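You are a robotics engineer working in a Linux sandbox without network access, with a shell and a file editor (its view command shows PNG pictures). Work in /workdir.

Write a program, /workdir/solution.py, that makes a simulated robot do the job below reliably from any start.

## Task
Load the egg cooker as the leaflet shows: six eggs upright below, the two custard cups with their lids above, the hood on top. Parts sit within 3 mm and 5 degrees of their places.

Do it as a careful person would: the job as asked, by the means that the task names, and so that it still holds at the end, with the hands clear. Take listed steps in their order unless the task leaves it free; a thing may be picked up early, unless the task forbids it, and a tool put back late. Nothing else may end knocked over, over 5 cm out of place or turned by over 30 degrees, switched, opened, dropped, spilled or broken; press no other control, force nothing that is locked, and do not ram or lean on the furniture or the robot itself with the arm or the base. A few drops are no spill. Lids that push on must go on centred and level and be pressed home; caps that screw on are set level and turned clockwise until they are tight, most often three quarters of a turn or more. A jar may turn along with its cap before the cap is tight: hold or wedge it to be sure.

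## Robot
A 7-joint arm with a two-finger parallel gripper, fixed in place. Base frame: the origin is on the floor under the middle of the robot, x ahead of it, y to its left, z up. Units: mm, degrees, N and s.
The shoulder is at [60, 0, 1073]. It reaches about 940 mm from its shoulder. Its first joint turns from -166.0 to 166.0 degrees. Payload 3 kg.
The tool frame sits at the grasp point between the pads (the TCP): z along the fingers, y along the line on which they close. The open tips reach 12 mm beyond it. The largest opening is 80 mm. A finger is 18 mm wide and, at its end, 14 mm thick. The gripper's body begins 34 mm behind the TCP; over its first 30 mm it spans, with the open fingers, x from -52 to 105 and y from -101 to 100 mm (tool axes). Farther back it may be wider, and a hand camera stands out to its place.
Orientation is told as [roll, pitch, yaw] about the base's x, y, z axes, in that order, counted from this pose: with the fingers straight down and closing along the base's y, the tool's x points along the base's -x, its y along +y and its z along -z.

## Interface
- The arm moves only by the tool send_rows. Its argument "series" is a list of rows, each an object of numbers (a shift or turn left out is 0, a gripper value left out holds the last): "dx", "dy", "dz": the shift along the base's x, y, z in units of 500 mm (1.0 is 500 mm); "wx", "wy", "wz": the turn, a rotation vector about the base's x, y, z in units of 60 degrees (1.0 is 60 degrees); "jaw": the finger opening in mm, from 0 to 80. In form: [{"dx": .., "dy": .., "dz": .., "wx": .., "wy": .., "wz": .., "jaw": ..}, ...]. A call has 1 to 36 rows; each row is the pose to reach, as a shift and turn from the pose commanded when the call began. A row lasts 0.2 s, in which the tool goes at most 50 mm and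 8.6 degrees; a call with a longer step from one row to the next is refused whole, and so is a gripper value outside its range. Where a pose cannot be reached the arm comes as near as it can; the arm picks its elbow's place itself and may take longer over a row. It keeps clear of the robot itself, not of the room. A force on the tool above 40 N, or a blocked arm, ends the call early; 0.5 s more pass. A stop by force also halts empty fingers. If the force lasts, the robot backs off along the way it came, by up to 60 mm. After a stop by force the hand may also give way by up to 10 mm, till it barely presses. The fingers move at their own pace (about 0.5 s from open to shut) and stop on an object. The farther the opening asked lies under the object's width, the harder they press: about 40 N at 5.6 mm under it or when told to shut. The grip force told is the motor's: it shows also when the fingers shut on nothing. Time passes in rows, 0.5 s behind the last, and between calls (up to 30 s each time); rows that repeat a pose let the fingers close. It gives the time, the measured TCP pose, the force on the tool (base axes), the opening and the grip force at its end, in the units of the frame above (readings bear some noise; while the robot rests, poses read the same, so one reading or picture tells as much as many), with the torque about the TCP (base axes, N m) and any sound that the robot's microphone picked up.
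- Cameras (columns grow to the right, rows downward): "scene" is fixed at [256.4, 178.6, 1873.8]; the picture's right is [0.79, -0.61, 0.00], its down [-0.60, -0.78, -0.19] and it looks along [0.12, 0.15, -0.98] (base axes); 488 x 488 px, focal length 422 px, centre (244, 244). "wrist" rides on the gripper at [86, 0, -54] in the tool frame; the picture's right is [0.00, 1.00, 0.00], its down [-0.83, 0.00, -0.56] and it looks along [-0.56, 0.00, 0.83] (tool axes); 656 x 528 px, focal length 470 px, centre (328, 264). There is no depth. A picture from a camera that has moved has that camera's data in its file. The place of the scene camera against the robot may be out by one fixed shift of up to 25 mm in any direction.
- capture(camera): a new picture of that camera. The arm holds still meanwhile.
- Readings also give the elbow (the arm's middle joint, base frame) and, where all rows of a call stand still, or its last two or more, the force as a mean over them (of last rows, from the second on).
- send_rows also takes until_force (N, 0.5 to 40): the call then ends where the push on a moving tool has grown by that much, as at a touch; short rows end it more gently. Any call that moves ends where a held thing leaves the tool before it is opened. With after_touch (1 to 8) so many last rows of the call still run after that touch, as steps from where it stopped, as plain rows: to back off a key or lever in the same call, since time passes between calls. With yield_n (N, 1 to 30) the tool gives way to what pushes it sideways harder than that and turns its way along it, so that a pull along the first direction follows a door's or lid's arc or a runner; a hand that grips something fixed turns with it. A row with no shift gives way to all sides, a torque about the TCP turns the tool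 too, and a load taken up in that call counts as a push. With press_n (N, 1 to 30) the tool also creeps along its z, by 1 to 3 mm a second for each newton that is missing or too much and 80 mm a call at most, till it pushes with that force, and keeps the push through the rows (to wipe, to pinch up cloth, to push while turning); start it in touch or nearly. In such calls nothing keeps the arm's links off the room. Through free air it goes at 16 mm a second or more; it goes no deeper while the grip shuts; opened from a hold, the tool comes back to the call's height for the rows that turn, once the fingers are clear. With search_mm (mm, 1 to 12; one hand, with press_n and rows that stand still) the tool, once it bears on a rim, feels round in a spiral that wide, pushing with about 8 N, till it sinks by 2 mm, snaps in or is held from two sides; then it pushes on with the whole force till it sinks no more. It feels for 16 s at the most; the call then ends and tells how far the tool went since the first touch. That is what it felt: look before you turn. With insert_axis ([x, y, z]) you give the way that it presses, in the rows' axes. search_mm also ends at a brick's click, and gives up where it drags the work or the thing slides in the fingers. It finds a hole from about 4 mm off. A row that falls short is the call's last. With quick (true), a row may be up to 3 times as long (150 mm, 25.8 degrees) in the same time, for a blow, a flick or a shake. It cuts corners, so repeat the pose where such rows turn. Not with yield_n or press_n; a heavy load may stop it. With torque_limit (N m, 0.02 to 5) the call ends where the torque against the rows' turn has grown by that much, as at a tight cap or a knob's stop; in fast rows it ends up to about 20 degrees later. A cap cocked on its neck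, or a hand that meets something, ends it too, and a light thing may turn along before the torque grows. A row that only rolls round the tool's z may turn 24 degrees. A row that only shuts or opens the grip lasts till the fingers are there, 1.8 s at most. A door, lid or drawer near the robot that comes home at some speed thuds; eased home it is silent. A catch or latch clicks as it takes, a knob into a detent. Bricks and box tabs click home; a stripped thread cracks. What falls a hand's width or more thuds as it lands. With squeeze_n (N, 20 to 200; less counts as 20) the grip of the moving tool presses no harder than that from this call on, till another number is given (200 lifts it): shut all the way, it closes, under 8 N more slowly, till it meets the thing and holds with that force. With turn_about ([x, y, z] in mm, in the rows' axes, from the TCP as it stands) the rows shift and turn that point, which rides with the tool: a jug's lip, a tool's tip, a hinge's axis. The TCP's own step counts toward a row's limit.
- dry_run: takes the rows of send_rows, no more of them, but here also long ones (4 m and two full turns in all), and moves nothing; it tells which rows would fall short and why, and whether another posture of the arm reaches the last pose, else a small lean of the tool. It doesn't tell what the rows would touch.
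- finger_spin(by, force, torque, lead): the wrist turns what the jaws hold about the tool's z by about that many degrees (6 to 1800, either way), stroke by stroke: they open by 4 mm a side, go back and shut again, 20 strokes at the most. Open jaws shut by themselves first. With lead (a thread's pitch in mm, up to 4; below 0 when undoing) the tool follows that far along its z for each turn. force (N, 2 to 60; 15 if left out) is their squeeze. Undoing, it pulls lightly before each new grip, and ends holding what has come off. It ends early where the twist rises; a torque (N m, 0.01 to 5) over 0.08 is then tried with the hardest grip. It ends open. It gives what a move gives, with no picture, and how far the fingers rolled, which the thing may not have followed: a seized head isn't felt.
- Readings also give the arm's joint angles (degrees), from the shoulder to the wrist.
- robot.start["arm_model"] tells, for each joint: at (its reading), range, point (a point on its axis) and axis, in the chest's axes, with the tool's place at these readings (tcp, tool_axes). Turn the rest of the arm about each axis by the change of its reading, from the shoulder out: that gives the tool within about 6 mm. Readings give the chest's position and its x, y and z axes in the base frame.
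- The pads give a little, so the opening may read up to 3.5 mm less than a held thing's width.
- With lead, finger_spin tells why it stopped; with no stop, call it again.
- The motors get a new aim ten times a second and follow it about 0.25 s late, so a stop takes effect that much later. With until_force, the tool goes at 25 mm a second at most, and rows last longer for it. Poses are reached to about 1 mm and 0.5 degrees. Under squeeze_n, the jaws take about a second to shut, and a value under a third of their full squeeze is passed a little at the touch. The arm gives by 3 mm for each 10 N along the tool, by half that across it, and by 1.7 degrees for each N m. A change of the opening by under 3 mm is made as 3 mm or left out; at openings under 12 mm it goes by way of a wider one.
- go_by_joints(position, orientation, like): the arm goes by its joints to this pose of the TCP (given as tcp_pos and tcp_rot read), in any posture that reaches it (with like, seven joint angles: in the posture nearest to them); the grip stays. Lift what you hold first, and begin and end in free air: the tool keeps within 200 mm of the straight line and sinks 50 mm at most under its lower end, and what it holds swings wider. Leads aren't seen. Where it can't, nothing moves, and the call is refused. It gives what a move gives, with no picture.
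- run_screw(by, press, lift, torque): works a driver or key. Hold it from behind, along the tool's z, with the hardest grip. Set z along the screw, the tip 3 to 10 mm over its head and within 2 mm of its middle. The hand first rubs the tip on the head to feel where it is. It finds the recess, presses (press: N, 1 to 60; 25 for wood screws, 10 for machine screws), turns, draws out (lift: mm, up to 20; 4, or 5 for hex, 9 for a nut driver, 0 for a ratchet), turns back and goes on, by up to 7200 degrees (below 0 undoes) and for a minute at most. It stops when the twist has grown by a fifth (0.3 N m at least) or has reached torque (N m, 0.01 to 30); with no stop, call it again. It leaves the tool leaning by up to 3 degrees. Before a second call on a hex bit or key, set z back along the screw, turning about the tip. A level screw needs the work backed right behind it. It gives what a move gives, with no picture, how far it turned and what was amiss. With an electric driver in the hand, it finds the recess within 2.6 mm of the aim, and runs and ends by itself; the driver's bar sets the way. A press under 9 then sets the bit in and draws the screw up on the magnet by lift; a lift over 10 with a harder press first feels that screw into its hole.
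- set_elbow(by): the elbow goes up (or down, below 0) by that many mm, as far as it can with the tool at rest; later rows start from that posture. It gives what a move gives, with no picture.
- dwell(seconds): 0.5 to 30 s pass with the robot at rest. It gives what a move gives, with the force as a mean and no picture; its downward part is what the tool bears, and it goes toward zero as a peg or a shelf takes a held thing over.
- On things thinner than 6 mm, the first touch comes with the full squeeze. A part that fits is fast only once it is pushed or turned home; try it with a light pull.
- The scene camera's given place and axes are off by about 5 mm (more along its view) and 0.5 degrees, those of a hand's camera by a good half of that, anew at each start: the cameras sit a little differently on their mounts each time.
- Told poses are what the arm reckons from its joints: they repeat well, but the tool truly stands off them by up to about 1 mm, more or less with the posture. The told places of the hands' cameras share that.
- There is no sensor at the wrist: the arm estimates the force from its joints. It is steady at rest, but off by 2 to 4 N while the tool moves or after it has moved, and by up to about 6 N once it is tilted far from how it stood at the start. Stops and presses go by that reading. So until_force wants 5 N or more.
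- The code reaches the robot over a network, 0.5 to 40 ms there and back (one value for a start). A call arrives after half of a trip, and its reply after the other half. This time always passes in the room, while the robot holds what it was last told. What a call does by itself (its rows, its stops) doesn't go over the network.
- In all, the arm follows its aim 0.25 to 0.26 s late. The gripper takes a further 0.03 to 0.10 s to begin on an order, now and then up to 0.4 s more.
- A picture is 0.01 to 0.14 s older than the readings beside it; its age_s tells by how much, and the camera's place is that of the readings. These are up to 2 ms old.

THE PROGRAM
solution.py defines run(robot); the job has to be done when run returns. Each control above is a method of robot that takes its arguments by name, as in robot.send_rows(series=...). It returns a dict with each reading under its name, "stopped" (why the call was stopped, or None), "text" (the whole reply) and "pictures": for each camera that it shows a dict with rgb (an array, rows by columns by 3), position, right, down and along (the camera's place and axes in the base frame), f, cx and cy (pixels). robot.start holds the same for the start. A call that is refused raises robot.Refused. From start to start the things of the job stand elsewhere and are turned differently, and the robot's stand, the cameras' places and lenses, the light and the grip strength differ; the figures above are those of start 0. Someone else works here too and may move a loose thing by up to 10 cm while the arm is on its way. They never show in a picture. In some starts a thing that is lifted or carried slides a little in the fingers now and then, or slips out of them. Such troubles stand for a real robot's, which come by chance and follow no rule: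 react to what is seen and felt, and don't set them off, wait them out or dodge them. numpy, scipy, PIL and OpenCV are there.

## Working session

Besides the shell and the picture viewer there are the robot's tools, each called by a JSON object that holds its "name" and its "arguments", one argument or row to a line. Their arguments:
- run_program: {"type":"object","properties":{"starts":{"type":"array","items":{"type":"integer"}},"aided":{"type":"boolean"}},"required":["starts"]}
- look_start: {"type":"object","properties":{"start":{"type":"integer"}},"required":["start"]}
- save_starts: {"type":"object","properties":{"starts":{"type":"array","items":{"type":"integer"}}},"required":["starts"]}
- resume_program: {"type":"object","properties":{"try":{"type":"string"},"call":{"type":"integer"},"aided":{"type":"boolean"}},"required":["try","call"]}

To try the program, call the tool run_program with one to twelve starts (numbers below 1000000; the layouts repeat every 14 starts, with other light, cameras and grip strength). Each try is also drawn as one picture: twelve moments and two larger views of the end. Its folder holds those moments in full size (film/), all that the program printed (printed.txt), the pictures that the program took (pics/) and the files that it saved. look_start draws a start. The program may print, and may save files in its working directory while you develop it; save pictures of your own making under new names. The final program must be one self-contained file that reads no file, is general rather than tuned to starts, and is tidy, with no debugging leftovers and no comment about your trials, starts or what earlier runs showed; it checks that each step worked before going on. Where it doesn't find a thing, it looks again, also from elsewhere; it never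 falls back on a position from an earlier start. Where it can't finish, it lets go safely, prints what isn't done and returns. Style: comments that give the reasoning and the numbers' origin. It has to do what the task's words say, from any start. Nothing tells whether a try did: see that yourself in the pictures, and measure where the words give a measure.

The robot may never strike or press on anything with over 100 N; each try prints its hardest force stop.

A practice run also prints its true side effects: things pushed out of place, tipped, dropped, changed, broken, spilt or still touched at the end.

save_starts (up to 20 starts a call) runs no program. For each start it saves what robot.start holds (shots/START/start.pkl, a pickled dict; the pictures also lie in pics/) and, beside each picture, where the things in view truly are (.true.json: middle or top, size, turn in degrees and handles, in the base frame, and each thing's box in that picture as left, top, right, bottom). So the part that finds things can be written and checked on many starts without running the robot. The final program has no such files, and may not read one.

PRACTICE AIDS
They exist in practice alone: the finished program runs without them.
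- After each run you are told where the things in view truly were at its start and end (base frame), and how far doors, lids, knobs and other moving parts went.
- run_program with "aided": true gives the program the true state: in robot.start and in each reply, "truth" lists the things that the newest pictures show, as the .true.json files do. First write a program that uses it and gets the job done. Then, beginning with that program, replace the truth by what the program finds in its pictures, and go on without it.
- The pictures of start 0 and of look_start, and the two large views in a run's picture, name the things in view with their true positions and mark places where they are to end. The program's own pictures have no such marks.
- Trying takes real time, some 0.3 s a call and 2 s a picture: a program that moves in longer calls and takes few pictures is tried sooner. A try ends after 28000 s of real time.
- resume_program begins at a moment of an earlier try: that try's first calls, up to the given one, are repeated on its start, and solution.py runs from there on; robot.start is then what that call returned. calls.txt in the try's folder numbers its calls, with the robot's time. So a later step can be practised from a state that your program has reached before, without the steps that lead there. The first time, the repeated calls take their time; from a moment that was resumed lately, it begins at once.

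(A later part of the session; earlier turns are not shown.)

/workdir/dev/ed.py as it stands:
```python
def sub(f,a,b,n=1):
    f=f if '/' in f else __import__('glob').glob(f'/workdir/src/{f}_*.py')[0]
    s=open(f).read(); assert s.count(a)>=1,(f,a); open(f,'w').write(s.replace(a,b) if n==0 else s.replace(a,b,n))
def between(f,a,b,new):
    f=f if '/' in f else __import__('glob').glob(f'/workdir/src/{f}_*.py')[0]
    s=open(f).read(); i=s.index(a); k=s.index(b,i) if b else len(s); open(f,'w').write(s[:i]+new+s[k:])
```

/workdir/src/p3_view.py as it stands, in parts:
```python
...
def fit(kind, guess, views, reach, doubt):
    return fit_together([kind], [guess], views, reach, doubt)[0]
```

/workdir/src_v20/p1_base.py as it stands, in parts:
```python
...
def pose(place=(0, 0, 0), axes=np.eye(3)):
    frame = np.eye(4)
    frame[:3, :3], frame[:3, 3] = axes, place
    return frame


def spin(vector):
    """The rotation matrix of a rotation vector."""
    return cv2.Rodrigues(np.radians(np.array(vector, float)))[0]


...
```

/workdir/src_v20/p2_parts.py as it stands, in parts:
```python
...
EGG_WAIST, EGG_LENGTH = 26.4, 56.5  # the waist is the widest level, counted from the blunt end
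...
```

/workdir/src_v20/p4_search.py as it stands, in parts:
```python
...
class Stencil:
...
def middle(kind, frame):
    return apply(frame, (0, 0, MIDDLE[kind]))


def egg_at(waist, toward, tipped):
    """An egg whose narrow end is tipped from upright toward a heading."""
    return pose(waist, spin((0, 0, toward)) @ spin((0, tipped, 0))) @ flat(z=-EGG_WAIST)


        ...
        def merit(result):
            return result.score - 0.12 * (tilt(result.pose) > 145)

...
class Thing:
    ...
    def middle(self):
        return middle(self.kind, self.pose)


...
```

```bash
cd /workdir && cat > dev/e25.py <<'E'
from ed import *
between('p4','''        waist = middle(kind, best.pose)
''','''        best.pose = egg_at(middle(kind, best.pose)''','''        waist = middle(kind, best.pose)
        attitudes = [egg_at(waist, 0, 0), *(egg_at(waist, toward, 90) for toward in range(0, 360, 60))]
        rival = max((fit(kind, other, views, 5.0, doubt) for other in attitudes), key=merit)
        for end_over_end in (pose(), pose((0, 0, EGG_LENGTH), spin((180, 0, 0)))):
            result = fit(kind, rival.pose @ end_over_end, views, 5.0, doubt)
            best = result if merit(result) > merit(best) + 0.05 else best
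''')
E
cd dev && python e25.py && sed -n '/^def locate/,/^    return best/p' ../src/p4_search.py && (timeout 550 python ev.py '020_start*' > /tmp/a.txt &) ; timeout 550 python ev.py '01[89]_start*' > /tmp/b.txt; sleep 25; cat /tmp/a.txt /tmp/b.txt
```

```text
def locate(kind, guess, views, reach):
    """The best fit near a guess, from the views that show that place."""
    views = [view for view in views if view.shows(middle(kind, guess))[0]]
    if not views:
        return Fit(guess, np.zeros(1), np.zeros(1))
    doubt = (reach, reach, reach / 2, LEANS[kind], LEANS[kind], 30 if kind == "egg" else 5)
    best = fit(kind, guess, views, reach, doubt)
    if kind == "egg":
        # It may stand or lie any way.  Its ends differ little, least of all from above, so it takes
        # clear evidence to change its attitude, and more to believe that it stands on its narrow end.
        def merit(result):
            return result.score - 0.12 * (tilt(result.pose) > 145)

        waist = middle(kind, best.pose)
        attitudes = [egg_at(waist, 0, 0), *(egg_at(waist, toward, 90) for toward in range(0, 360, 60))]
        rival = max((fit(kind, other, views, 5.0, doubt) for other in attitudes), key=merit)
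        for end_over_end in (pose(), pose((0, 0, EGG_LENGTH), spin((180, 0, 0)))):
            result = fit(kind, rival.pose @ end_over_end, views, 5.0, doubt)
            best = result if merit(result) > merit(best) + 0.05 else best
        best.pose = egg_at(middle(kind, best.pose), heading(best.pose[:3, 2]), tilt(best.pose))
    elif kind == "collar" and best.score < 0.5:
        # Its faint edges lie close together, so a fit can settle on the wrong ones.
        nudges = [change for side in (-1, 1) for change in
                  (flat(z=4 * side), pose(axes=spin((3 * side, 0, 0))), pose(axes=spin((0, 2 * side, 0))))]
        best = max([best, *(fit(kind, guess @ nudge, views, 3.0, doubt) for nudge in nudges)], key=lambda rival: rival.score)
    return best
rack 20 xy [0.75 1.39 1.72] z [-0.71  0.42  1.62] tilt [0.16 0.29 0.29] score [0.47 0.49 0.77]
egg 152 xy [0.7  1.33 2.29] z [-0.96  0.83  2.58] tilt [0.53 1.52 2.41] score [0.59 0.76 0.93]
collar 19 xy [1.12 2.78 3.35] z [1.21 1.96 6.35] tilt [0.36 1.13 1.94] score [0.39 0.4  0.49]
shelf 19 xy [0.62 1.32 1.53] z [-0.21  0.77  1.87] tilt [0.14 0.23 0.26] score [0.58 0.59 0.83]
cup 36 xy [0.71 1.43 1.52] z [-0.26  1.04  2.32] tilt [0.56 0.84 1.01] score [0.57 0.58 0.64]
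lid 36 xy [0.9  1.46 1.59] z [-0.25  0.97  1.99] tilt [0.92 1.83 2.05] score [0.65 0.7  0.73]
hood 20 xy [0.9  1.54 1.88] z [-0.76  0.55  1.99] tilt [0.23 0.49 0.63] score [0.67 0.69 0.76]
eggflip 37 xy [0. 0. 0.] z [0. 0. 0.] tilt [  0.08   0.38 179.  ] score [0.59 0.72 0.95]
[('eggflip', 42, 179, np.float64(0.95), '020_start212', 68)]
cpu 54.661866202
rack 34 xy [0.75 1.27 1.38] z [-0.65  0.41  1.99] tilt [0.13 0.3  0.37] score [0.5  0.61 0.75]
egg 164 xy [0.72 1.47 1.79] z [-0.86  0.89  2.94] tilt [0.47 1.15 3.06] score [0.7  0.78 0.94]
collar 39 xy [1.25 1.79 2.59] z [-0.6   2.    3.71] tilt [0.33 1.05 1.16] score [0.37 0.41 0.5 ]
shelf 40 xy [0.66 1.14 1.2 ] z [-0.14  0.74  2.11] tilt [0.15 0.32 0.36] score [0.62 0.7  0.86]
cup 50 xy [0.77 1.33 1.63] z [-0.12  0.9   2.53] tilt [0.5  0.83 1.26] score [0.55 0.59 0.73]
lid 51 xy [0.68 1.51 1.82] z [-0.13  0.88  3.74] tilt [1.09 1.98 5.82] score [0.39 0.58 0.77]
hood 32 xy [0.85 1.37 1.39] z [-1.62  0.37  1.58] tilt [0.29 0.51 0.62] score [0.64 0.66 0.74]
eggflip 21 xy [0. 0. 0.] z [0. 0. 0.] tilt [  0.14 179.4  179.41] score [0.7  0.7  0.94]
[('lid', 12, 5, np.float64(0.39), '018_start201', 105), ('lid', 15, 6, np.float64(0.52), '018_start203', 98), ('eggflip', 34, 179, np.float64(0.94), '018_start204', 63), ('eggflip', 43, 179, np.float64(0.94), '019_start207', 61), ('eggflip', 45, 179, np.float64(0.95), '019_start207', 71), ('eggflip', 35, 179, np.float64(0.95), '019_start208', 84)]
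cpu 61.608702551
```

```bash
cd /workdir && wc -l src/*.py && cat src/p1_base.py src/p2_parts.py
```

```text
  109 src/p1_base.py
  165 src/p2_parts.py
  270 src/p3_view.py
  240 src/p4_search.py
  187 src/p5_arm.py
  262 src/p6_plan.py
  429 src/p7_job.py
 1662 total
"""Loads the egg cooker in the leaflet's order: rack, six eggs, collar, shelf, two cups, two lids, hood.

Everything is found with the hand camera, by fitting the parts' outlines to its pictures.  Each part
is looked at just before it is gripped, set down by feel, and checked in its place afterwards; one
that is not seated is taken up and set down again.  Lengths are in mm and angles in degrees.
"""
import heapq
import itertools
from dataclasses import dataclass, field
from functools import lru_cache

import cv2
import numpy as np
from scipy.optimize import least_squares
from scipy.spatial.transform import Rotation


class Trouble(Exception):
    """A step went wrong; the caller looks again and tries anew."""


# ----------------------------------------------------------------------------------------------
# Poses (4 x 4 matrices)
# ----------------------------------------------------------------------------------------------

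UP = np.array([0.0, 0.0, 1.0])
FINGERS_DOWN = np.diag([-1.0, 1.0, -1.0])  # the tool's axes at roll = pitch = yaw = 0


def pose(place=(0, 0, 0), axes=np.eye(3)):
    frame = np.eye(4)
    frame[:3, :3], frame[:3, 3] = axes, place
    return frame


def spin(vector):
    """The rotation matrix of a rotation vector."""
    return cv2.Rodrigues(np.radians(np.array(vector, float)))[0]


def spin_of(axes):
    return Rotation.from_matrix(axes).as_rotvec(degrees=True)


def flat(x=0.0, y=0.0, z=0.0, yaw=0.0):
    return pose((x, y, z), spin((0, 0, yaw)))


def raised(frame, by):
    return flat(z=by) @ frame


def apply(frame, points):
    return np.asarray(points, float) @ frame[:3, :3].T + frame[:3, 3]


def inverse(frame):
    return pose(-frame[:3, 3] @ frame[:3, :3], frame[:3, :3].T)


def unit(vectors):
    return vectors / np.maximum(np.linalg.norm(vectors, axis=-1, keepdims=True), 1e-9)


def distance(a, b):
    return float(np.linalg.norm(a[:3, 3] - b[:3, 3]))


def angle(a, b):
    return float(np.degrees(np.arccos(np.clip(a @ b, -1, 1))))


def tilt(frame):
    return angle(frame[:3, 2], UP)


def heading(vector):
    return float(np.degrees(np.arctan2(vector[1], vector[0])))


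def wrap(degrees, period=360.0):
    return (degrees + period / 2) % period - period / 2


def swing(a, b):
    """The shortest rotation that takes direction a to direction b."""
    return spin(unit(np.cross(a, b)) * angle(a, b))


def tool_at(place, yaw, pitch=0.0):
    """A tool pose.  The camera looks toward `yaw`; a positive pitch lifts the camera's side."""
    return pose(place, spin((0, 0, yaw)) @ spin((0, pitch, 0)) @ FINGERS_DOWN)


def stance_of(tool):
    """A tool pose as [x, y, z, yaw, lean about x, lean about y], with the lean in the yawed frame.

    Paths are straight in these six numbers, so what is upright at both ends stays upright between.
    """
    turn = tool[:3, :3] @ FINGERS_DOWN
    lean = swing(UP, turn[:, 2])
    level = lean.T @ turn
    return np.r_[tool[:3, 3], heading(level[:, 0]), (spin_of(lean) @ level)[:2]]


def pose_of(stance):
    return pose(stance[:3], spin((0, 0, stance[3])) @ spin((stance[4], stance[5], 0)) @ FINGERS_DOWN)


# ----------------------------------------------------------------------------------------------
# The parts.  Each one's frame sits in the middle of its underside, with x along its long side.
# The sizes were taken off the parts with the hand camera.
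# ----------------------------------------------------------------------------------------------

CAMERA_MOUNT = pose((86, 0, -54), spin(spin_of(np.array([[0, 1, 0], [-0.827, 0, -0.5623], [-0.5623, 0, 0.827]]).T)))
# A finger seen from the camera's side, as (out from the pad's face, along the tool).
FINGER_OUTLINE = ((-3, 13.5), (15.5, 13.5), (-3, -10), (28, -30), (3, -45), (28, -45))

PLATE = 4.0  # thickness of the rack and the shelf
RACK_HOLES = [(x, y) for x in (0, -62, 62) for y in (31, -31)]  # the egg tray has the same pattern
HOLE_RADIUS = 18.0
EGG_WAIST, EGG_LENGTH = 26.4, 56.5  # the waist is the widest level, counted from the blunt end

TRAY_TOP = 17.0
LEAFLET_HALF, LEAFLET_HEIGHT, LEAFLET_LEAN = 210.0, 310.0, 0.36  # it leans back by so many mm for each mm up

MIDDLE = dict(cooker=55.0, rack=PLATE, shelf=PLATE, egg=EGG_WAIST, cup=36.0, lid=7.0, collar=50.0, hood=70.0,
              tray=TRAY_TOP, leaflet=0.0)


@dataclass
class Edge:
    """Points on an outline.  Each normal stands square to the line of sight and points off the material."""
    points: np.ndarray
    normals: np.ndarray
    channel: str
    smear: float = 1.5  # pixels along the outline to average over


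def rectangle(half_x, half_y, corner=4.0, spacing=6.0):
    """Points on the straight stretches of a rectangle's sides, and their outward directions."""
    points, outward = [], []
    for axis, length, offset in ((0, half_x, half_y), (1, half_y, half_x)):
        along = np.linspace(corner - length, length - corner, int(2 * (length - corner) / spacing) + 1)
        for side in (-1, 1):
            normal = np.eye(3)[1 - axis] * side
            points.append(np.outer(along, np.eye(3)[axis]) + offset * normal)
            outward.append(np.tile(normal, (len(along), 1)))
    return np.vstack(points), np.vstack(outward)


def circles(middles, radius, count):
    turns = np.arange(count) * 2 * np.pi / count
    outward = np.column_stack([np.cos(turns), np.sin(turns), np.zeros(count)])
    points = [outward * radius + (x, y, 0) for x, y in middles]
    return np.vstack(points), np.tile(outward, (len(middles), 1))


def level_edge(eye, curve, z, channel, outside=1, facing=None, smear=1.5):
    """A level curve as an edge.  `outside` is 1 if the material lies within the curve, else -1.

    `facing` keeps the stretches where the camera stands outward (True) or inward (False) of it.
    """
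    points, outward = curve[0] + (0, 0, z), curve[1]
    keep = slice(None) if facing is None else (((eye - points) * outward).sum(axis=1) > 0) == facing
    points, outward = points[keep], outward[keep]
    normals = unit(np.cross(np.cross(UP, outward), eye - points)) * outside
    return Edge(points, normals, channel, smear)


def round_silhouette(eye, profile, channel, count=72):
    """The outline of a convex turned body with this (radius, height) profile."""
    sight = unit(np.array([0, 0, profile[:, 1].mean()]) - eye)
    across = circles([(0, 0)], 1, count)[1] @ swing(UP, -sight).T
    normals = across
    for _ in range(3):
        sideways = np.hypot(normals[:, 0], normals[:, 1])
        radius, height = profile[(np.column_stack([sideways, normals[:, 2]]) @ profile.T).argmax(axis=1)].T
        points = np.column_stack([unit(normals[:, :2]) * radius[:, None], height])
        slope = ((points - eye) * across).sum(axis=1) / ((points - eye) @ sight)
        normals = unit(across - slope[:, None] * sight)
    return Edge(points, normals, channel)


def grip_silhouette(eye, half_x, half_y, foot, top, rounding):
    """The outline of a green tab or handle: a box with rounded edges."""
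    middle = np.array([0, 0, (foot + top) / 2])
    half = np.array([half_x, half_y, (top - foot) / 2]) - rounding
    points, normals = [], []
    for axis, one, other in itertools.product(range(3), (-1, 1), (-1, 1)):
        first, second = np.eye(3)[axis - 1] * one, np.eye(3)[axis - 2] * other
        corner = middle + (first + second) * half
        if ((eye - corner) @ first) * ((eye - corner) @ second) < 0 and half[axis] > 4 and (first + second)[2] >= 0:
            line = corner + np.outer(np.linspace(-0.85, 0.85, int(half[axis] / 1.5)) * half[axis], np.eye(3)[axis])
            normal = unit(np.cross(np.eye(3)[axis], eye - corner))
            normal *= np.sign(normal @ (first + second))
            points.append(line + rounding * normal)
            normals.append(np.tile(normal, (len(line), 1)))
    return Edge(np.vstack(points + [np.zeros((0, 3))]), np.vstack(normals + [np.zeros((0, 3))]), "green")


def plate_edges(eye, curve, outside):
    """The top edge of a plate, left out where the plate's side shows next to it and blurs it."""
    edge = level_edge(eye, curve, PLATE, "white", outside)
    sight = eye - edge.points
    side_shown = PLATE * outside * (sight * curve[1]).sum(axis=1) / (sight ** 2).sum(axis=1)
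    keep = side_shown < 0.002  # about a pixel
    return Edge(edge.points[keep], edge.normals[keep], "white")


def egg_profile():
    """(radius, height) from the blunt end up.  The series gives the shell's reach from its middle in each direction."""
    turns, orders = np.linspace(0, np.pi, 361), np.arange(6)
    terms = np.array([25.1, 0.33, 3.53, -0.53, -0.21, -0.06])
    reach, slope = np.cos(np.outer(turns, orders)) @ terms, -np.sin(np.outer(turns, orders)) @ (terms * orders)
    return np.column_stack([reach * np.sin(turns) + slope * np.cos(turns),
                            28 - reach * np.cos(turns) + slope * np.sin(turns)])


EGG_PROFILE = egg_profile()
CUP_PROFILE = np.array([(22.0, 0.0), (26.0, 10.0), (28.0, 40.0)])
LID_PROFILE = np.array([(28.5, 6.2), (28.5, 8.4)])


def cooker_outline(eye):
    return [level_edge(eye, rectangle(102, 70, 14), 52, "green", -1, facing=False),
            level_edge(eye, rectangle(107, 75, 14), 60, "green", facing=False),
            level_edge(eye, rectangle(107, 75, 14), 52, "green", facing=True)]


def rack_outline(eye):
    return [plate_edges(eye, rectangle(95, 63), 1), plate_edges(eye, circles(RACK_HOLES, HOLE_RADIUS, 20), -1),
            grip_silhouette(eye, 14, 3, PLATE, 42, 1.5)]


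def shelf_outline(eye):
    vents = [(x, y) for x in (-80, -26, 26, 80) for y in (-44, 44)]
    return [plate_edges(eye, rectangle(97, 65), 1), plate_edges(eye, circles(vents, 5, 10), -1),
            grip_silhouette(eye, 14, 3, PLATE, 36, 1.5)]


def collar_outline(eye):
    """A wall 3 mm thick and 63 high, with a ledge 6 mm wide round its inside from 49 to 52 mm."""
    edges = ((0, 63, 1, False), (3, 52, 1, False), (9, 49, -1, False), (3, 0, -1, False),
             (9, 52, -1, True), (3, 49, 1, True), (0, 0, 1, True))
    return [level_edge(eye, rectangle(101 - inset, 69 - inset, 14, 9), z, "glass", outside, facing, 6)
            for inset, z, outside, facing in edges]


def hood_outline(eye):
    return [level_edge(eye, rectangle(97, 65, 14), 68.5, "glass", smear=6), grip_silhouette(eye, 25, 7, 70.5, 91, 3)]


def leaflet_outline(eye):
    """Its foot, and the lower part of its sides, where the table is behind them."""
    foot = np.outer(np.linspace(-0.95, 0.95, 30), (LEAFLET_HALF, 0, 0))
    edges = [level_edge(eye, (foot, np.tile((0.0, -1.0, 0.0), (len(foot), 1))), 0, "white")]
    rising = np.array([0, LEAFLET_LEAN, 1])
    for side in (-1, 1):
        points = np.outer(np.linspace(5, 80, 15), rising) + (side * LEAFLET_HALF, 0, 0)
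        edges.append(Edge(points, side * unit(np.cross(rising, eye - points)), "white"))
    return edges


OUTLINES = dict(
    cooker=cooker_outline, rack=rack_outline, shelf=shelf_outline, collar=collar_outline, hood=hood_outline,
    egg=lambda eye: [round_silhouette(eye, EGG_PROFILE, "shell", 96)],
    cup=lambda eye: [round_silhouette(eye, CUP_PROFILE, "blue")],
    lid=lambda eye: [round_silhouette(eye, LID_PROFILE, "blue")],
    tray=lambda eye: [level_edge(eye, circles(RACK_HOLES, HOLE_RADIUS, 20), TRAY_TOP, "dark")],
    leaflet=leaflet_outline,
)
```

```bash
cd /workdir && cat src/p5_arm.py src/p6_plan.py
```

```text
# ----------------------------------------------------------------------------------------------
# The arm
# ----------------------------------------------------------------------------------------------

class Kinematics:
    """The arm's joints, from the model that the robot gives, to foresee what is in reach."""

    JOINT_MARGIN = 4.0  # the robot's own choice of elbow differs a little from the one made here
    FULL_STRETCH = 713.0  # shoulder to wrist; the links add up to 719, where the arm locks straight
    FLIPPED = 100.0  # with the fifth joint turned farther, the wrist bends backward, where it has little range

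    def __init__(self, start):
        model = start["arm_model"]
        chest = pose(start["chest position"], np.array(start["chest axes"]).T)
        self.zero = np.array(model["at"])
        self.low, self.high = np.array(model["range"]).T
        self.points = apply(chest, model["point"])
        self.axes = unit(np.array(model["axis"]) @ chest[:3, :3].T)
        self.tool = chest @ pose(model["tcp"], spin(spin_of(np.array(model["tool_axes"]).T)))
        self.shoulder = self.points[0]

    def forward(self, joints):
        """The tool's pose, and a point and the direction of each joint's axis."""
        frame, points, axes = np.eye(4), [], []
        for point, axis, turn in zip(self.points, self.axes, joints - self.zero):
            points.append(apply(frame, point))
            axes.append(frame[:3, :3] @ axis)
            rotation = spin(axis * turn)
            frame = frame @ pose(point - rotation @ point, rotation)
        return frame @ self.tool, np.array(points), np.array(axes)

    def slack(self, tool):
        """How far a pose is short of full stretch.  The wrist lies 207 mm behind the TCP and 88 mm beside that line."""
        offset = apply(tool, (0, 0, -207)) - self.shoulder
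        along = offset @ tool[:3, 2]
        return self.FULL_STRETCH - np.hypot(along, np.sqrt(offset @ offset - along ** 2) - 88)

    def forearm(self, joints):
        """Points along the middle of the arm, from the elbow to the wrist."""
        points = self.forward(joints)[1]
        return np.linspace(points[3], points[5], 8)

    def step(self, joints, goal):
        """The joints that reach a pose close by with the least motion, or None."""
        lever = 300.0  # weighs a turn (in radians) against a shift
        for _ in range(12):
            tool, points, axes = self.forward(joints)
            turn = cv2.Rodrigues(goal[:3, :3] @ tool[:3, :3].T)[0].ravel()
            miss = np.r_[goal[:3, 3] - tool[:3, 3], lever * turn]
            if np.linalg.norm(miss) < 1.0:
                inside = np.minimum(joints - self.low, self.high - joints).min() > self.JOINT_MARGIN
                return joints if inside else None
            jacobian = np.hstack([np.cross(axes, tool[:3, 3] - points), lever * axes]).T
            damped = jacobian @ jacobian.T + 8.0 ** 2 * np.eye(6)
            joints = joints + np.degrees(jacobian.T @ np.linalg.solve(damped, miss))
        return None

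    def follow(self, joints, stances):
        """The joints at the end of a path, or None where it leaves the arm's range or flips the wrist."""
        most = max(self.FLIPPED, abs(joints[4]) + 20)
        for tool in sample_path(stances, 70.0, 15.0):
            joints = self.step(joints, tool) if self.slack(tool) > 0 else None
            if joints is None or abs(joints[4]) > most:
                return None
        return joints


def leg_length(a, b, step, turn):
    return max(np.linalg.norm((b - a)[:3]) / step, np.linalg.norm((b - a)[3:]) / turn)


def sample_path(stances, step, turn):
    for a, b in zip(stances, stances[1:]):
        count = max(1, int(np.ceil(leg_length(a, b, step, turn))))
        for share in np.arange(1, count + 1) / count:
            yield pose_of(a + share * (b - a))


class Arm:
    """Sends rows to the robot and keeps its last readings."""

    STEP, TURN = 45.0, 7.5  # per row; the interface allows 50 mm and 8.6 degrees
    ROWS = 35  # per call, which leaves one row to come to rest in

    def __init__(self, robot):
        self.robot = robot
        self.kinematics = Kinematics(robot.start)
        self.read(robot.start)

    def read(self, reply):
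        turn = Rotation.from_euler("xyz", reply["tcp_rot"], degrees=True).as_matrix()
        self.tool = pose(reply["tcp_pos"], turn @ FINGERS_DOWN)
        self.joints = np.array(reply["joint angles"])
        self.gap = reply["finger_gap"]
        self.force = np.array(reply["force"])
        self.stopped = reply["stopped"]

    @property
    def stance(self):
        return stance_of(self.tool)

    def send(self, poses, **options):
        """One call through these poses.  Rows count from the measured pose, which also takes out
        the small lag that friction leaves after each move."""
        jaw = {"jaw": float(options.pop("jaw"))} if "jaw" in options else {}
        rows = []
        for goal in poses:
            shift = (goal[:3, 3] - self.tool[:3, 3]) / 500
            turn = spin_of(goal[:3, :3] @ self.tool[:3, :3].T) / 60
            rows.append(dict(zip(("dx", "dy", "dz", "wx", "wy", "wz"), map(float, np.r_[shift, turn])), **jaw))
        try:
            self.read(self.robot.send_rows(series=rows, **options))
        except self.robot.Refused as refusal:
            raise Trouble(f"a move was refused: {refusal}") from refusal

    def eased_legs(self, stances, pace):
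        """The path as lists of row poses.  Each starts and ends gently, and turns by 90 degrees at
        most, so that the rows' rotation vectors stay well under half a turn."""
        for a, b in zip(stances, stances[1:]):
            length = leg_length(a, b, self.STEP * pace, self.TURN * pace)
            pieces = int(np.ceil(max(length / (self.ROWS - 4), np.linalg.norm((b - a)[3:]) / 90)))
            for piece in range(pieces):
                for count in itertools.count(1):
                    middles = np.arange(count) + 0.5
                    speeds = np.minimum(1, np.minimum(middles, count - middles) / 2.5)
                    if speeds.sum() >= length / pieces:
                        break
                shares = (piece + np.cumsum(speeds) / speeds.sum()) / pieces
                yield [pose_of(a + share * (b - a)) for share in shares]

    def go(self, stances, pace=1.0, within=8.0, **options):
        """Moves through free air along a path that begins at the present stance, to `within` mm of its end."""
        calls = []
        for leg in self.eased_legs(stances, pace):
            turned = calls and np.linalg.norm(spin_of(leg[-1][:3, :3] @ calls[-1][0][:3, :3].T))
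            if calls and len(calls[-1]) + len(leg) <= self.ROWS and turned < 100:
                calls[-1] += leg
            else:
                calls.append(leg)
        for poses in calls:
            self.send(poses + poses[-1:], **options)
            if self.stopped:
                raise Trouble(f"the arm was stopped: {self.stopped}")
            if distance(self.tool, poses[-1]) > within:
                raise Trouble("the arm fell short of its aim")

    def swing_to(self, goal, bearing):
        """Goes to a pose in free air by the joints, and ends with the elbow up.  Tells whether it could."""
        turn = Rotation.from_matrix(goal[:3, :3] @ FINGERS_DOWN).as_euler("xyz", degrees=True)
        try:
            self.read(self.robot.go_by_joints(position=goal[:3, 3].tolist(), orientation=turn.tolist(),
                                              like=[float(bearing), 0, 0, 90, 0, 90, 0]))
        except self.robot.Refused:
            return False
        if self.stopped:
            raise Trouble(f"the arm was stopped: {self.stopped}")
        return True

    def raise_elbow(self):
        """Turns of the hand make the elbow creep sideways and down, which costs reach; this undoes it.

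        It waits while the wrist is nearly straight, as that would make the wrist flip.
        """
        shoulder, _, _, elbow, _, wrist, _ = self.kinematics.forward(self.joints)[1]
        if abs((elbow - shoulder) @ unit(np.cross(wrist - shoulder, UP))) > 60 and self.joints[5] > 15:
            self.read(self.robot.set_elbow(by=150))

    def line_to(self, goal):
        """The straight path to a pose close by."""
        start, end = self.stance, stance_of(goal)
        end[3] = start[3] + wrap(end[3] - start[3])
        return [start, end]

    def feel(self, goal, step, limit):
        """Creeps to a pose by `step` mm a row.  Tells whether it met `limit` newtons on the way."""
        poses = list(sample_path(self.line_to(goal), step, 1.5 * step))
        for first in range(0, len(poses), self.ROWS):
            batch = poses[first:first + self.ROWS]
            self.send(batch + batch[-1:], until_force=limit)
            if self.stopped:
                return True
        return False

    def set_gap(self, gap, **options):
        self.send([self.tool] * 2, jaw=gap, **options)


# ----------------------------------------------------------------------------------------------
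# Planning: where the hand fits, how to grip, and the way there
# ----------------------------------------------------------------------------------------------

def walls(half_x, half_y, thickness, top):
    half = thickness / 2
    return ([(side * (half_x - half), 0, top, half, half_y, 0, 0) for side in (-1, 1)]
            + [(0, side * (half_y - half), top, half_x, half, 0, 0) for side in (-1, 1)])


# Things as obstacles: (x, y, top, half length, half width, radius, dome).  Each is a rectangle, grown
# sideways by the radius and all round by the dome, and solid down to the table.  So where the hand
# is clear, it is also clear all the way up.
SOLIDS = dict(
    cooker=[(0, 0, 50, 107, 75, 0, 0), *walls(107, 75, 9, 52), *walls(107, 75, 5, 60),
            (0, 0, 50, 14, 87, 0, 0)],  # the last is its knob
    rack=[(0, 0, PLATE, 95, 63, 0, 0), (0, 0, 42, 14, 3, 0, 0)],
    shelf=[(0, 0, 10, 97, 65, 0, 0), (0, 0, 36, 14, 3, 0, 0)],
    collar=[*walls(101, 69, 3, 63), *walls(101, 69, 9, 52)],
    hood=[(0, 0, 70, 97, 65, 0, 0), (0, 0, 91, 25, 7, 0, 0)],
    cup=[(0, 0, 40, 0, 0, 28, 0)],
    lid=[(0, 0, 11, 0, 0, 28.5, 0), (0, 0, 26, 0, 0, 8, 0)],
    egg=[(0, 0, z, 0, 0, 0, radius) for z, radius in ((19, 19.3), (26, 21.5), (33, 20), (41, 15.5))],
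    tray=[(0, 0, TRAY_TOP, 96, 65, 0, 0)],
    leaflet=[(0, LEAFLET_LEAN * z + 100, z + 25, LEAFLET_HALF + 5, 100, 0, 0) for z in np.arange(0, LEAFLET_HEIGHT, 25)],
)


def solids_of(kind, frame):
    """A thing's solids where it stands, each with the cosine and sine of its turn added."""
    solids = np.array(SOLIDS[kind], float)
    solids[:, :3] = apply(frame, solids[:, :3])
    solids[:, 2] += solids[:, 3:5] @ np.abs(frame[2, :2]) + solids[:, 5] * np.hypot(*frame[2, :2])
    yaw = np.radians(heading(frame[:3, 0]))
    return np.column_stack([solids, np.tile((np.cos(yaw), np.sin(yaw)), (len(solids), 1))])


def beside(points, solids):
    """How far each point lies from each solid's outline, as seen from above."""
    x, y, _, half_x, half_y, radius, _, cos, sin = solids.T
    dx, dy = points[:, :1] - x, points[:, 1:2] - y
    out_x = np.maximum(np.abs(cos * dx + sin * dy) - half_x, 0)
    out_y = np.maximum(np.abs(cos * dy - sin * dx) - half_y, 0)
    return np.maximum(np.sqrt(out_x ** 2 + out_y ** 2) - radius, 0)


def clearance(points, solids):
    above = np.maximum(points[:, 2:] - solids[:, 2], 0)
    return (np.sqrt(beside(points, solids) ** 2 + above ** 2) - solids[:, 6]).min(axis=1)


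def box_points(*spans, spacing=14.0):
    """Points on the faces of a box that is given by its spans along x, y and z."""
    grid = np.array(list(itertools.product(*(np.linspace(*span, int(np.ptp(span) / spacing) + 2) for span in spans))))
    return grid[((grid == grid.min(axis=0)) | (grid == grid.max(axis=0))).any(axis=1)]


# The hand in the tool's frame, from the robot's description and from touching the table with it leaning.
HAND_BODY = np.vstack([
    box_points((-22, 22), (-102, 102), (-100, -34)),  # palm
    box_points((-52, -30), (-20, 20), (-90, -44)),  # plug behind the palm
    box_points((72, 106), (-20, 20), (-90, -50)), box_points((20, 80), (-10, 10), (-100, -72)),  # camera and bracket
    *(circles([(0, 0)], 55, 10)[0] + (0, 0, z) for z in range(-290, -100, 35)),  # wrist
    *(circles([(0, 0)], 90, 16)[0] + (0, 0, z) for z in (-115, -170)),  # guiding handle
])


def finger_points(gap):
    """The fingers are 14 mm thick at the tip and 26 mm at the palm."""
    levels = ((12, 9, 14), (4, 9, 14), (-5, 9, 16), (-16, 10, 20), (-30, 11, 26))
    return np.array([(x * half, side * (gap / 2 + share * thick), z) for z, half, thick in levels
                     for x in (-1, 0, 1) for share in (0, 0.5, 1) for side in (-1, 1)])


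def load_points(kind):
    """The lowest and widest parts of a thing."""
    if kind == "egg":
        return np.vstack([circles([(0, 0)], radius, 10)[0] + (0, 0, z) for radius, z in EGG_PROFILE[::45]])
    return circles([(0, 0)], 28.5, 16)[0] if kind in SMALL else rectangle(101, 69, 0, 12)[0]


@dataclass
class Grip:
    tool: np.ndarray  # in the thing's frame
    width: float  # of the thing between the pads
    gap: float  # to come in and to let go with
    cost: float = 0.0

    def load(self, kind):
        return apply(inverse(self.tool), load_points(kind))


PITCHES = (0, 10, -10, 20, -20, 30, -30, 40, -40)
ALL_ROUND = np.arange(0, 360, 15)


def tip_depth(pitch):
    """How far the fingertips reach below the TCP."""
    return 12 * np.cos(np.radians(pitch)) + 9 * abs(np.sin(np.radians(pitch)))


def part_grips(kind):
    """The ways to take anything but an egg.  The hand may pitch about the line on which the fingers close."""
    grips = []
    for pitch in (*PITCHES, 35, -35, 45, -45):
        tips = tip_depth(pitch)
        # Each way is (place, yaws, width, cost); the tips stay 2 mm over what is under them.
        if kind in ("rack", "shelf"):  # by the tab's faces or, where the palm has no room for that, by its ends
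            place = (0, 0, 30 if kind == "rack" else 26)
            ways = [(place, (0, 180), 6, 0), (place, (90, 270), 28, 2)]
        elif kind == "hood":
            ways = [((x, 0, 72 + tips), (0, 180), 14, abs(x) / 8) for x in (0, -16, 16)]  # an end is easier to reach
            ways += [((0, 0, 72 + tips), (90, 270), 50, 2)]
        elif kind == "collar":  # across wall and ledge; in the cooker, the inner finger has room between the eggs
            ways = [((x, side * 64.5, 49), (0, 180), 9, abs(x) / 60) for x in (-31, 0, 31) for side in (-1, 1)]
            ways += [((side * 96.5, 0, 49), (90, 270), 9, 1) for side in (-1, 1)]
        elif kind == "cup":
            ways = [((0, 0, 32), ALL_ROUND, 56, 0)]
        else:
            ways = [((0, 0, 12.5 + tips), ALL_ROUND, 16, 0)]
        for place, yaws, width, cost in ways:
            for yaw in yaws:
                tool = tool_at(place, yaw, pitch)
                if clearance(apply(tool, HAND_BODY), solids_of(kind, pose())).min() > 5:
                    grips += [Grip(tool, width, width + 14, cost), Grip(tool, width, width + 7, cost + 1)]
    return grips


def egg_grips(egg):
    """The ways to take an egg; best is across its waist.  Yaws count from the way that its narrow end points.

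    The TCP stays a little behind the waist, to keep the fingertips off the plate that the egg sits in.
    """
    level = inverse(egg_at((0, 0, 0), 0, tilt(egg) if tilt(egg) > 20 else 0))
    grips = []
    for yaw, pitch, roll, behind in itertools.product(ALL_ROUND, PITCHES, (0, 12, -12), (4, 8)):
        tool = level @ tool_at((0, 0, 0), yaw, pitch) @ pose(axes=spin((roll, 0, 0)))
        askew = tool[2, 1]  # how far the fingers close along the egg's axis
        spread = (EGG_PROFILE[:, 1] - EGG_WAIST) * askew + np.outer((-1, 1), EGG_PROFILE[:, 0]) * np.sqrt(1.001 - askew ** 2)
        tool = tool @ flat(0, (spread.max() + spread.min()) / 2, -behind)
        width, cost = np.ptp(spread), 5 * abs(askew) + (behind - 4) / 2
        grips += [Grip(tool, width, width + 10, cost), Grip(tool, width, width + 6, cost + 1)]
    return grips


def nested(tipped):
    """The pose of an egg that rests in a hole at the origin, with its narrow end tipped toward x."""
    egg = egg_at((0, 0, 0), 0, tipped)
    section = apply(egg, [(side * radius, 0, z) for radius, z in EGG_PROFILE for side in (-1, 1)])
    section = section[np.argsort(section[:, 2])]
    low, high = np.minimum.accumulate(section[:, 0]), np.maximum.accumulate(section[:, 0])
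    rim = np.argmax(high - low >= 2 * HOLE_RADIUS)
    return flat(-(low[rim] + high[rim]) / 2, 0, -section[rim, 2]) @ egg


def lean_cost(tool):
    lean = angle(tool[:3, 2], -UP)
    return (lean / 25) ** 2 if lean < 50 else np.inf


class Planner:
    """Plans among the things as they are known now, leaving out those that are to be moved."""

    def __init__(self, kinematics, table, *left_out):
        self.kinematics = kinematics
        self.solids = np.vstack([(0, 0, table.floor, 2000, 2000, 0, 0, 1, 0)]
                                + [solids_of(thing.kind, thing.pose) for thing in table.present() if thing not in left_out])
        self.costs = {}

    def stance(self, tool):
        """The last joint lets the yaw range from 119 degrees right of the arm's bearing to 209 left."""
        stance = stance_of(tool)
        straight = heading(stance[:3] - self.kinematics.shoulder) + 45
        stance[3] = straight + wrap(stance[3] - straight)
        return stance

    def cost(self, tool, gap):
        """How awkward a pose is: 0 if roomy, upright and easily reached, infinite if it can't be taken."""
        key = (np.round(tool * 50).astype(int).tobytes(), gap)
        if key not in self.costs:
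            self.costs[key] = self.judge(tool, gap)
        return self.costs[key]

    def judge(self, tool, gap):
        stance, slack = self.stance(tool), self.kinematics.slack(tool)
        twist = abs(stance[3] - heading(stance[:3] - self.kinematics.shoulder) - 45)
        if twist > 150 or slack < 0:
            return np.inf
        away = beside(tool[None, :3, 3], self.solids)[0]
        # The least room, and the room that is as good as more, is 1.5 and 7 mm for the fingers, 6 and 25 for the rest.
        pinch = (7 - clearance(apply(tool, finger_points(gap)), self.solids[away < 110]).min()) / 5.5
        if pinch <= 1:
            near = self.solids[away < 150 + 5 * angle(tool[:3, 2], -UP)]
            pinch = max(pinch, (25 - clearance(apply(tool, HAND_BODY), near).min()) / 19, 0)
        if pinch > 1:
            return np.inf
        return 4 * pinch ** 2 + lean_cost(tool) + (twist / 130) ** 4 + max(1 - slack / 40, 0) ** 2 * 3

    def route(self, joints, start, goal, gap, load=np.zeros((0, 3))):
        """A path up, across and down, and the joints at its end, or None.

        `load` are points of what is held, in the tool's frame.  They pass 25 mm over everything, as
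        the thing may slide in the fingers, and the hand passes 15 mm over.
        """
        points = np.vstack([HAND_BODY[::2], finger_points(gap), load + (0, 0, 10)])
        start, end = self.stance(start), self.stance(goal)
        inward = np.r_[unit(self.kinematics.shoulder[:2] - (start + end)[:2] / 2), np.zeros(4)]
        ways = []
        for detour in (0, 100, 200):  # toward the robot, round the leaflet
            across = np.array([start, *([(start + end) / 2 + detour * inward] if detour else []), end])
            across[:, 2] = max(start[2], end[2])
            rise = 0.0
            for tool in sample_path([across[0], *across], 25.0, 10.0):
                placed = apply(tool, points)
                under = beside(placed, self.solids) < self.solids[:, 6] + 15
                rise = max(rise, ((self.solids[:, 2] + self.solids[:, 6] + 15 - placed[:, 2:]) * under).max())
            across[:, 2] += rise
            ways.append((rise + detour, [start, *across, end]))
            if rise < 150:
                break
        for _, path in sorted(ways, key=lambda way: way[0]):
            reached = self.kinematics.follow(joints, path)
            if reached is not None and clearance(self.kinematics.forearm(reached), self.solids).min() > 75:
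                return path, reached
        return None

    def best_seat(self, joints, start, kind, grip, seats):
        """The handiest seat that the gripped thing can be taken to, or None."""
        costs = [self.cost(seat @ grip.tool, grip.gap) for seat in seats]
        for index in np.argsort(costs)[:6]:
            goal = seats[index] @ grip.tool
            if costs[index] < np.inf and self.route(joints, start, goal, grip.width, grip.load(kind)):
                return seats[index]
        return None

    def best_grip(self, joints, start, thing, grips, seats):
        """The grip that is handiest at both ends of the move, or None.

        The seats are all alike but for place and yaw, so a grip has the same lean at each.  That
        gives a cheap first estimate, which is firmed up step by step only for the leading grip.
        """
        queue = [(grip.cost + lean_cost(thing.pose @ grip.tool) + lean_cost(seats[0] @ grip.tool), index, 0)
                 for index, grip in enumerate(grips)]
        heapq.heapify(queue)
        effort = 0
        while queue and queue[0][0] < np.inf and effort < 400:
            total, index, step = heapq.heappop(queue)
            grip, tool = grips[index], thing.pose @ grips[index].tool
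            if step == 0:
                heapq.heappush(queue, (total + self.cost(tool, grip.gap) - lean_cost(tool), index, 1))
            elif step == 1:
                there = min(self.cost(seat @ grip.tool, grip.gap) for seat in seats)
                heapq.heappush(queue, (total + there - lean_cost(seats[0] @ grip.tool), index, 2))
                effort += 1
            else:
                way = self.route(joints, start, tool, grip.gap)
                if way and self.best_seat(way[1], tool, thing.kind, grip, seats) is not None:
                    return grip
                effort += 5
        return None
```

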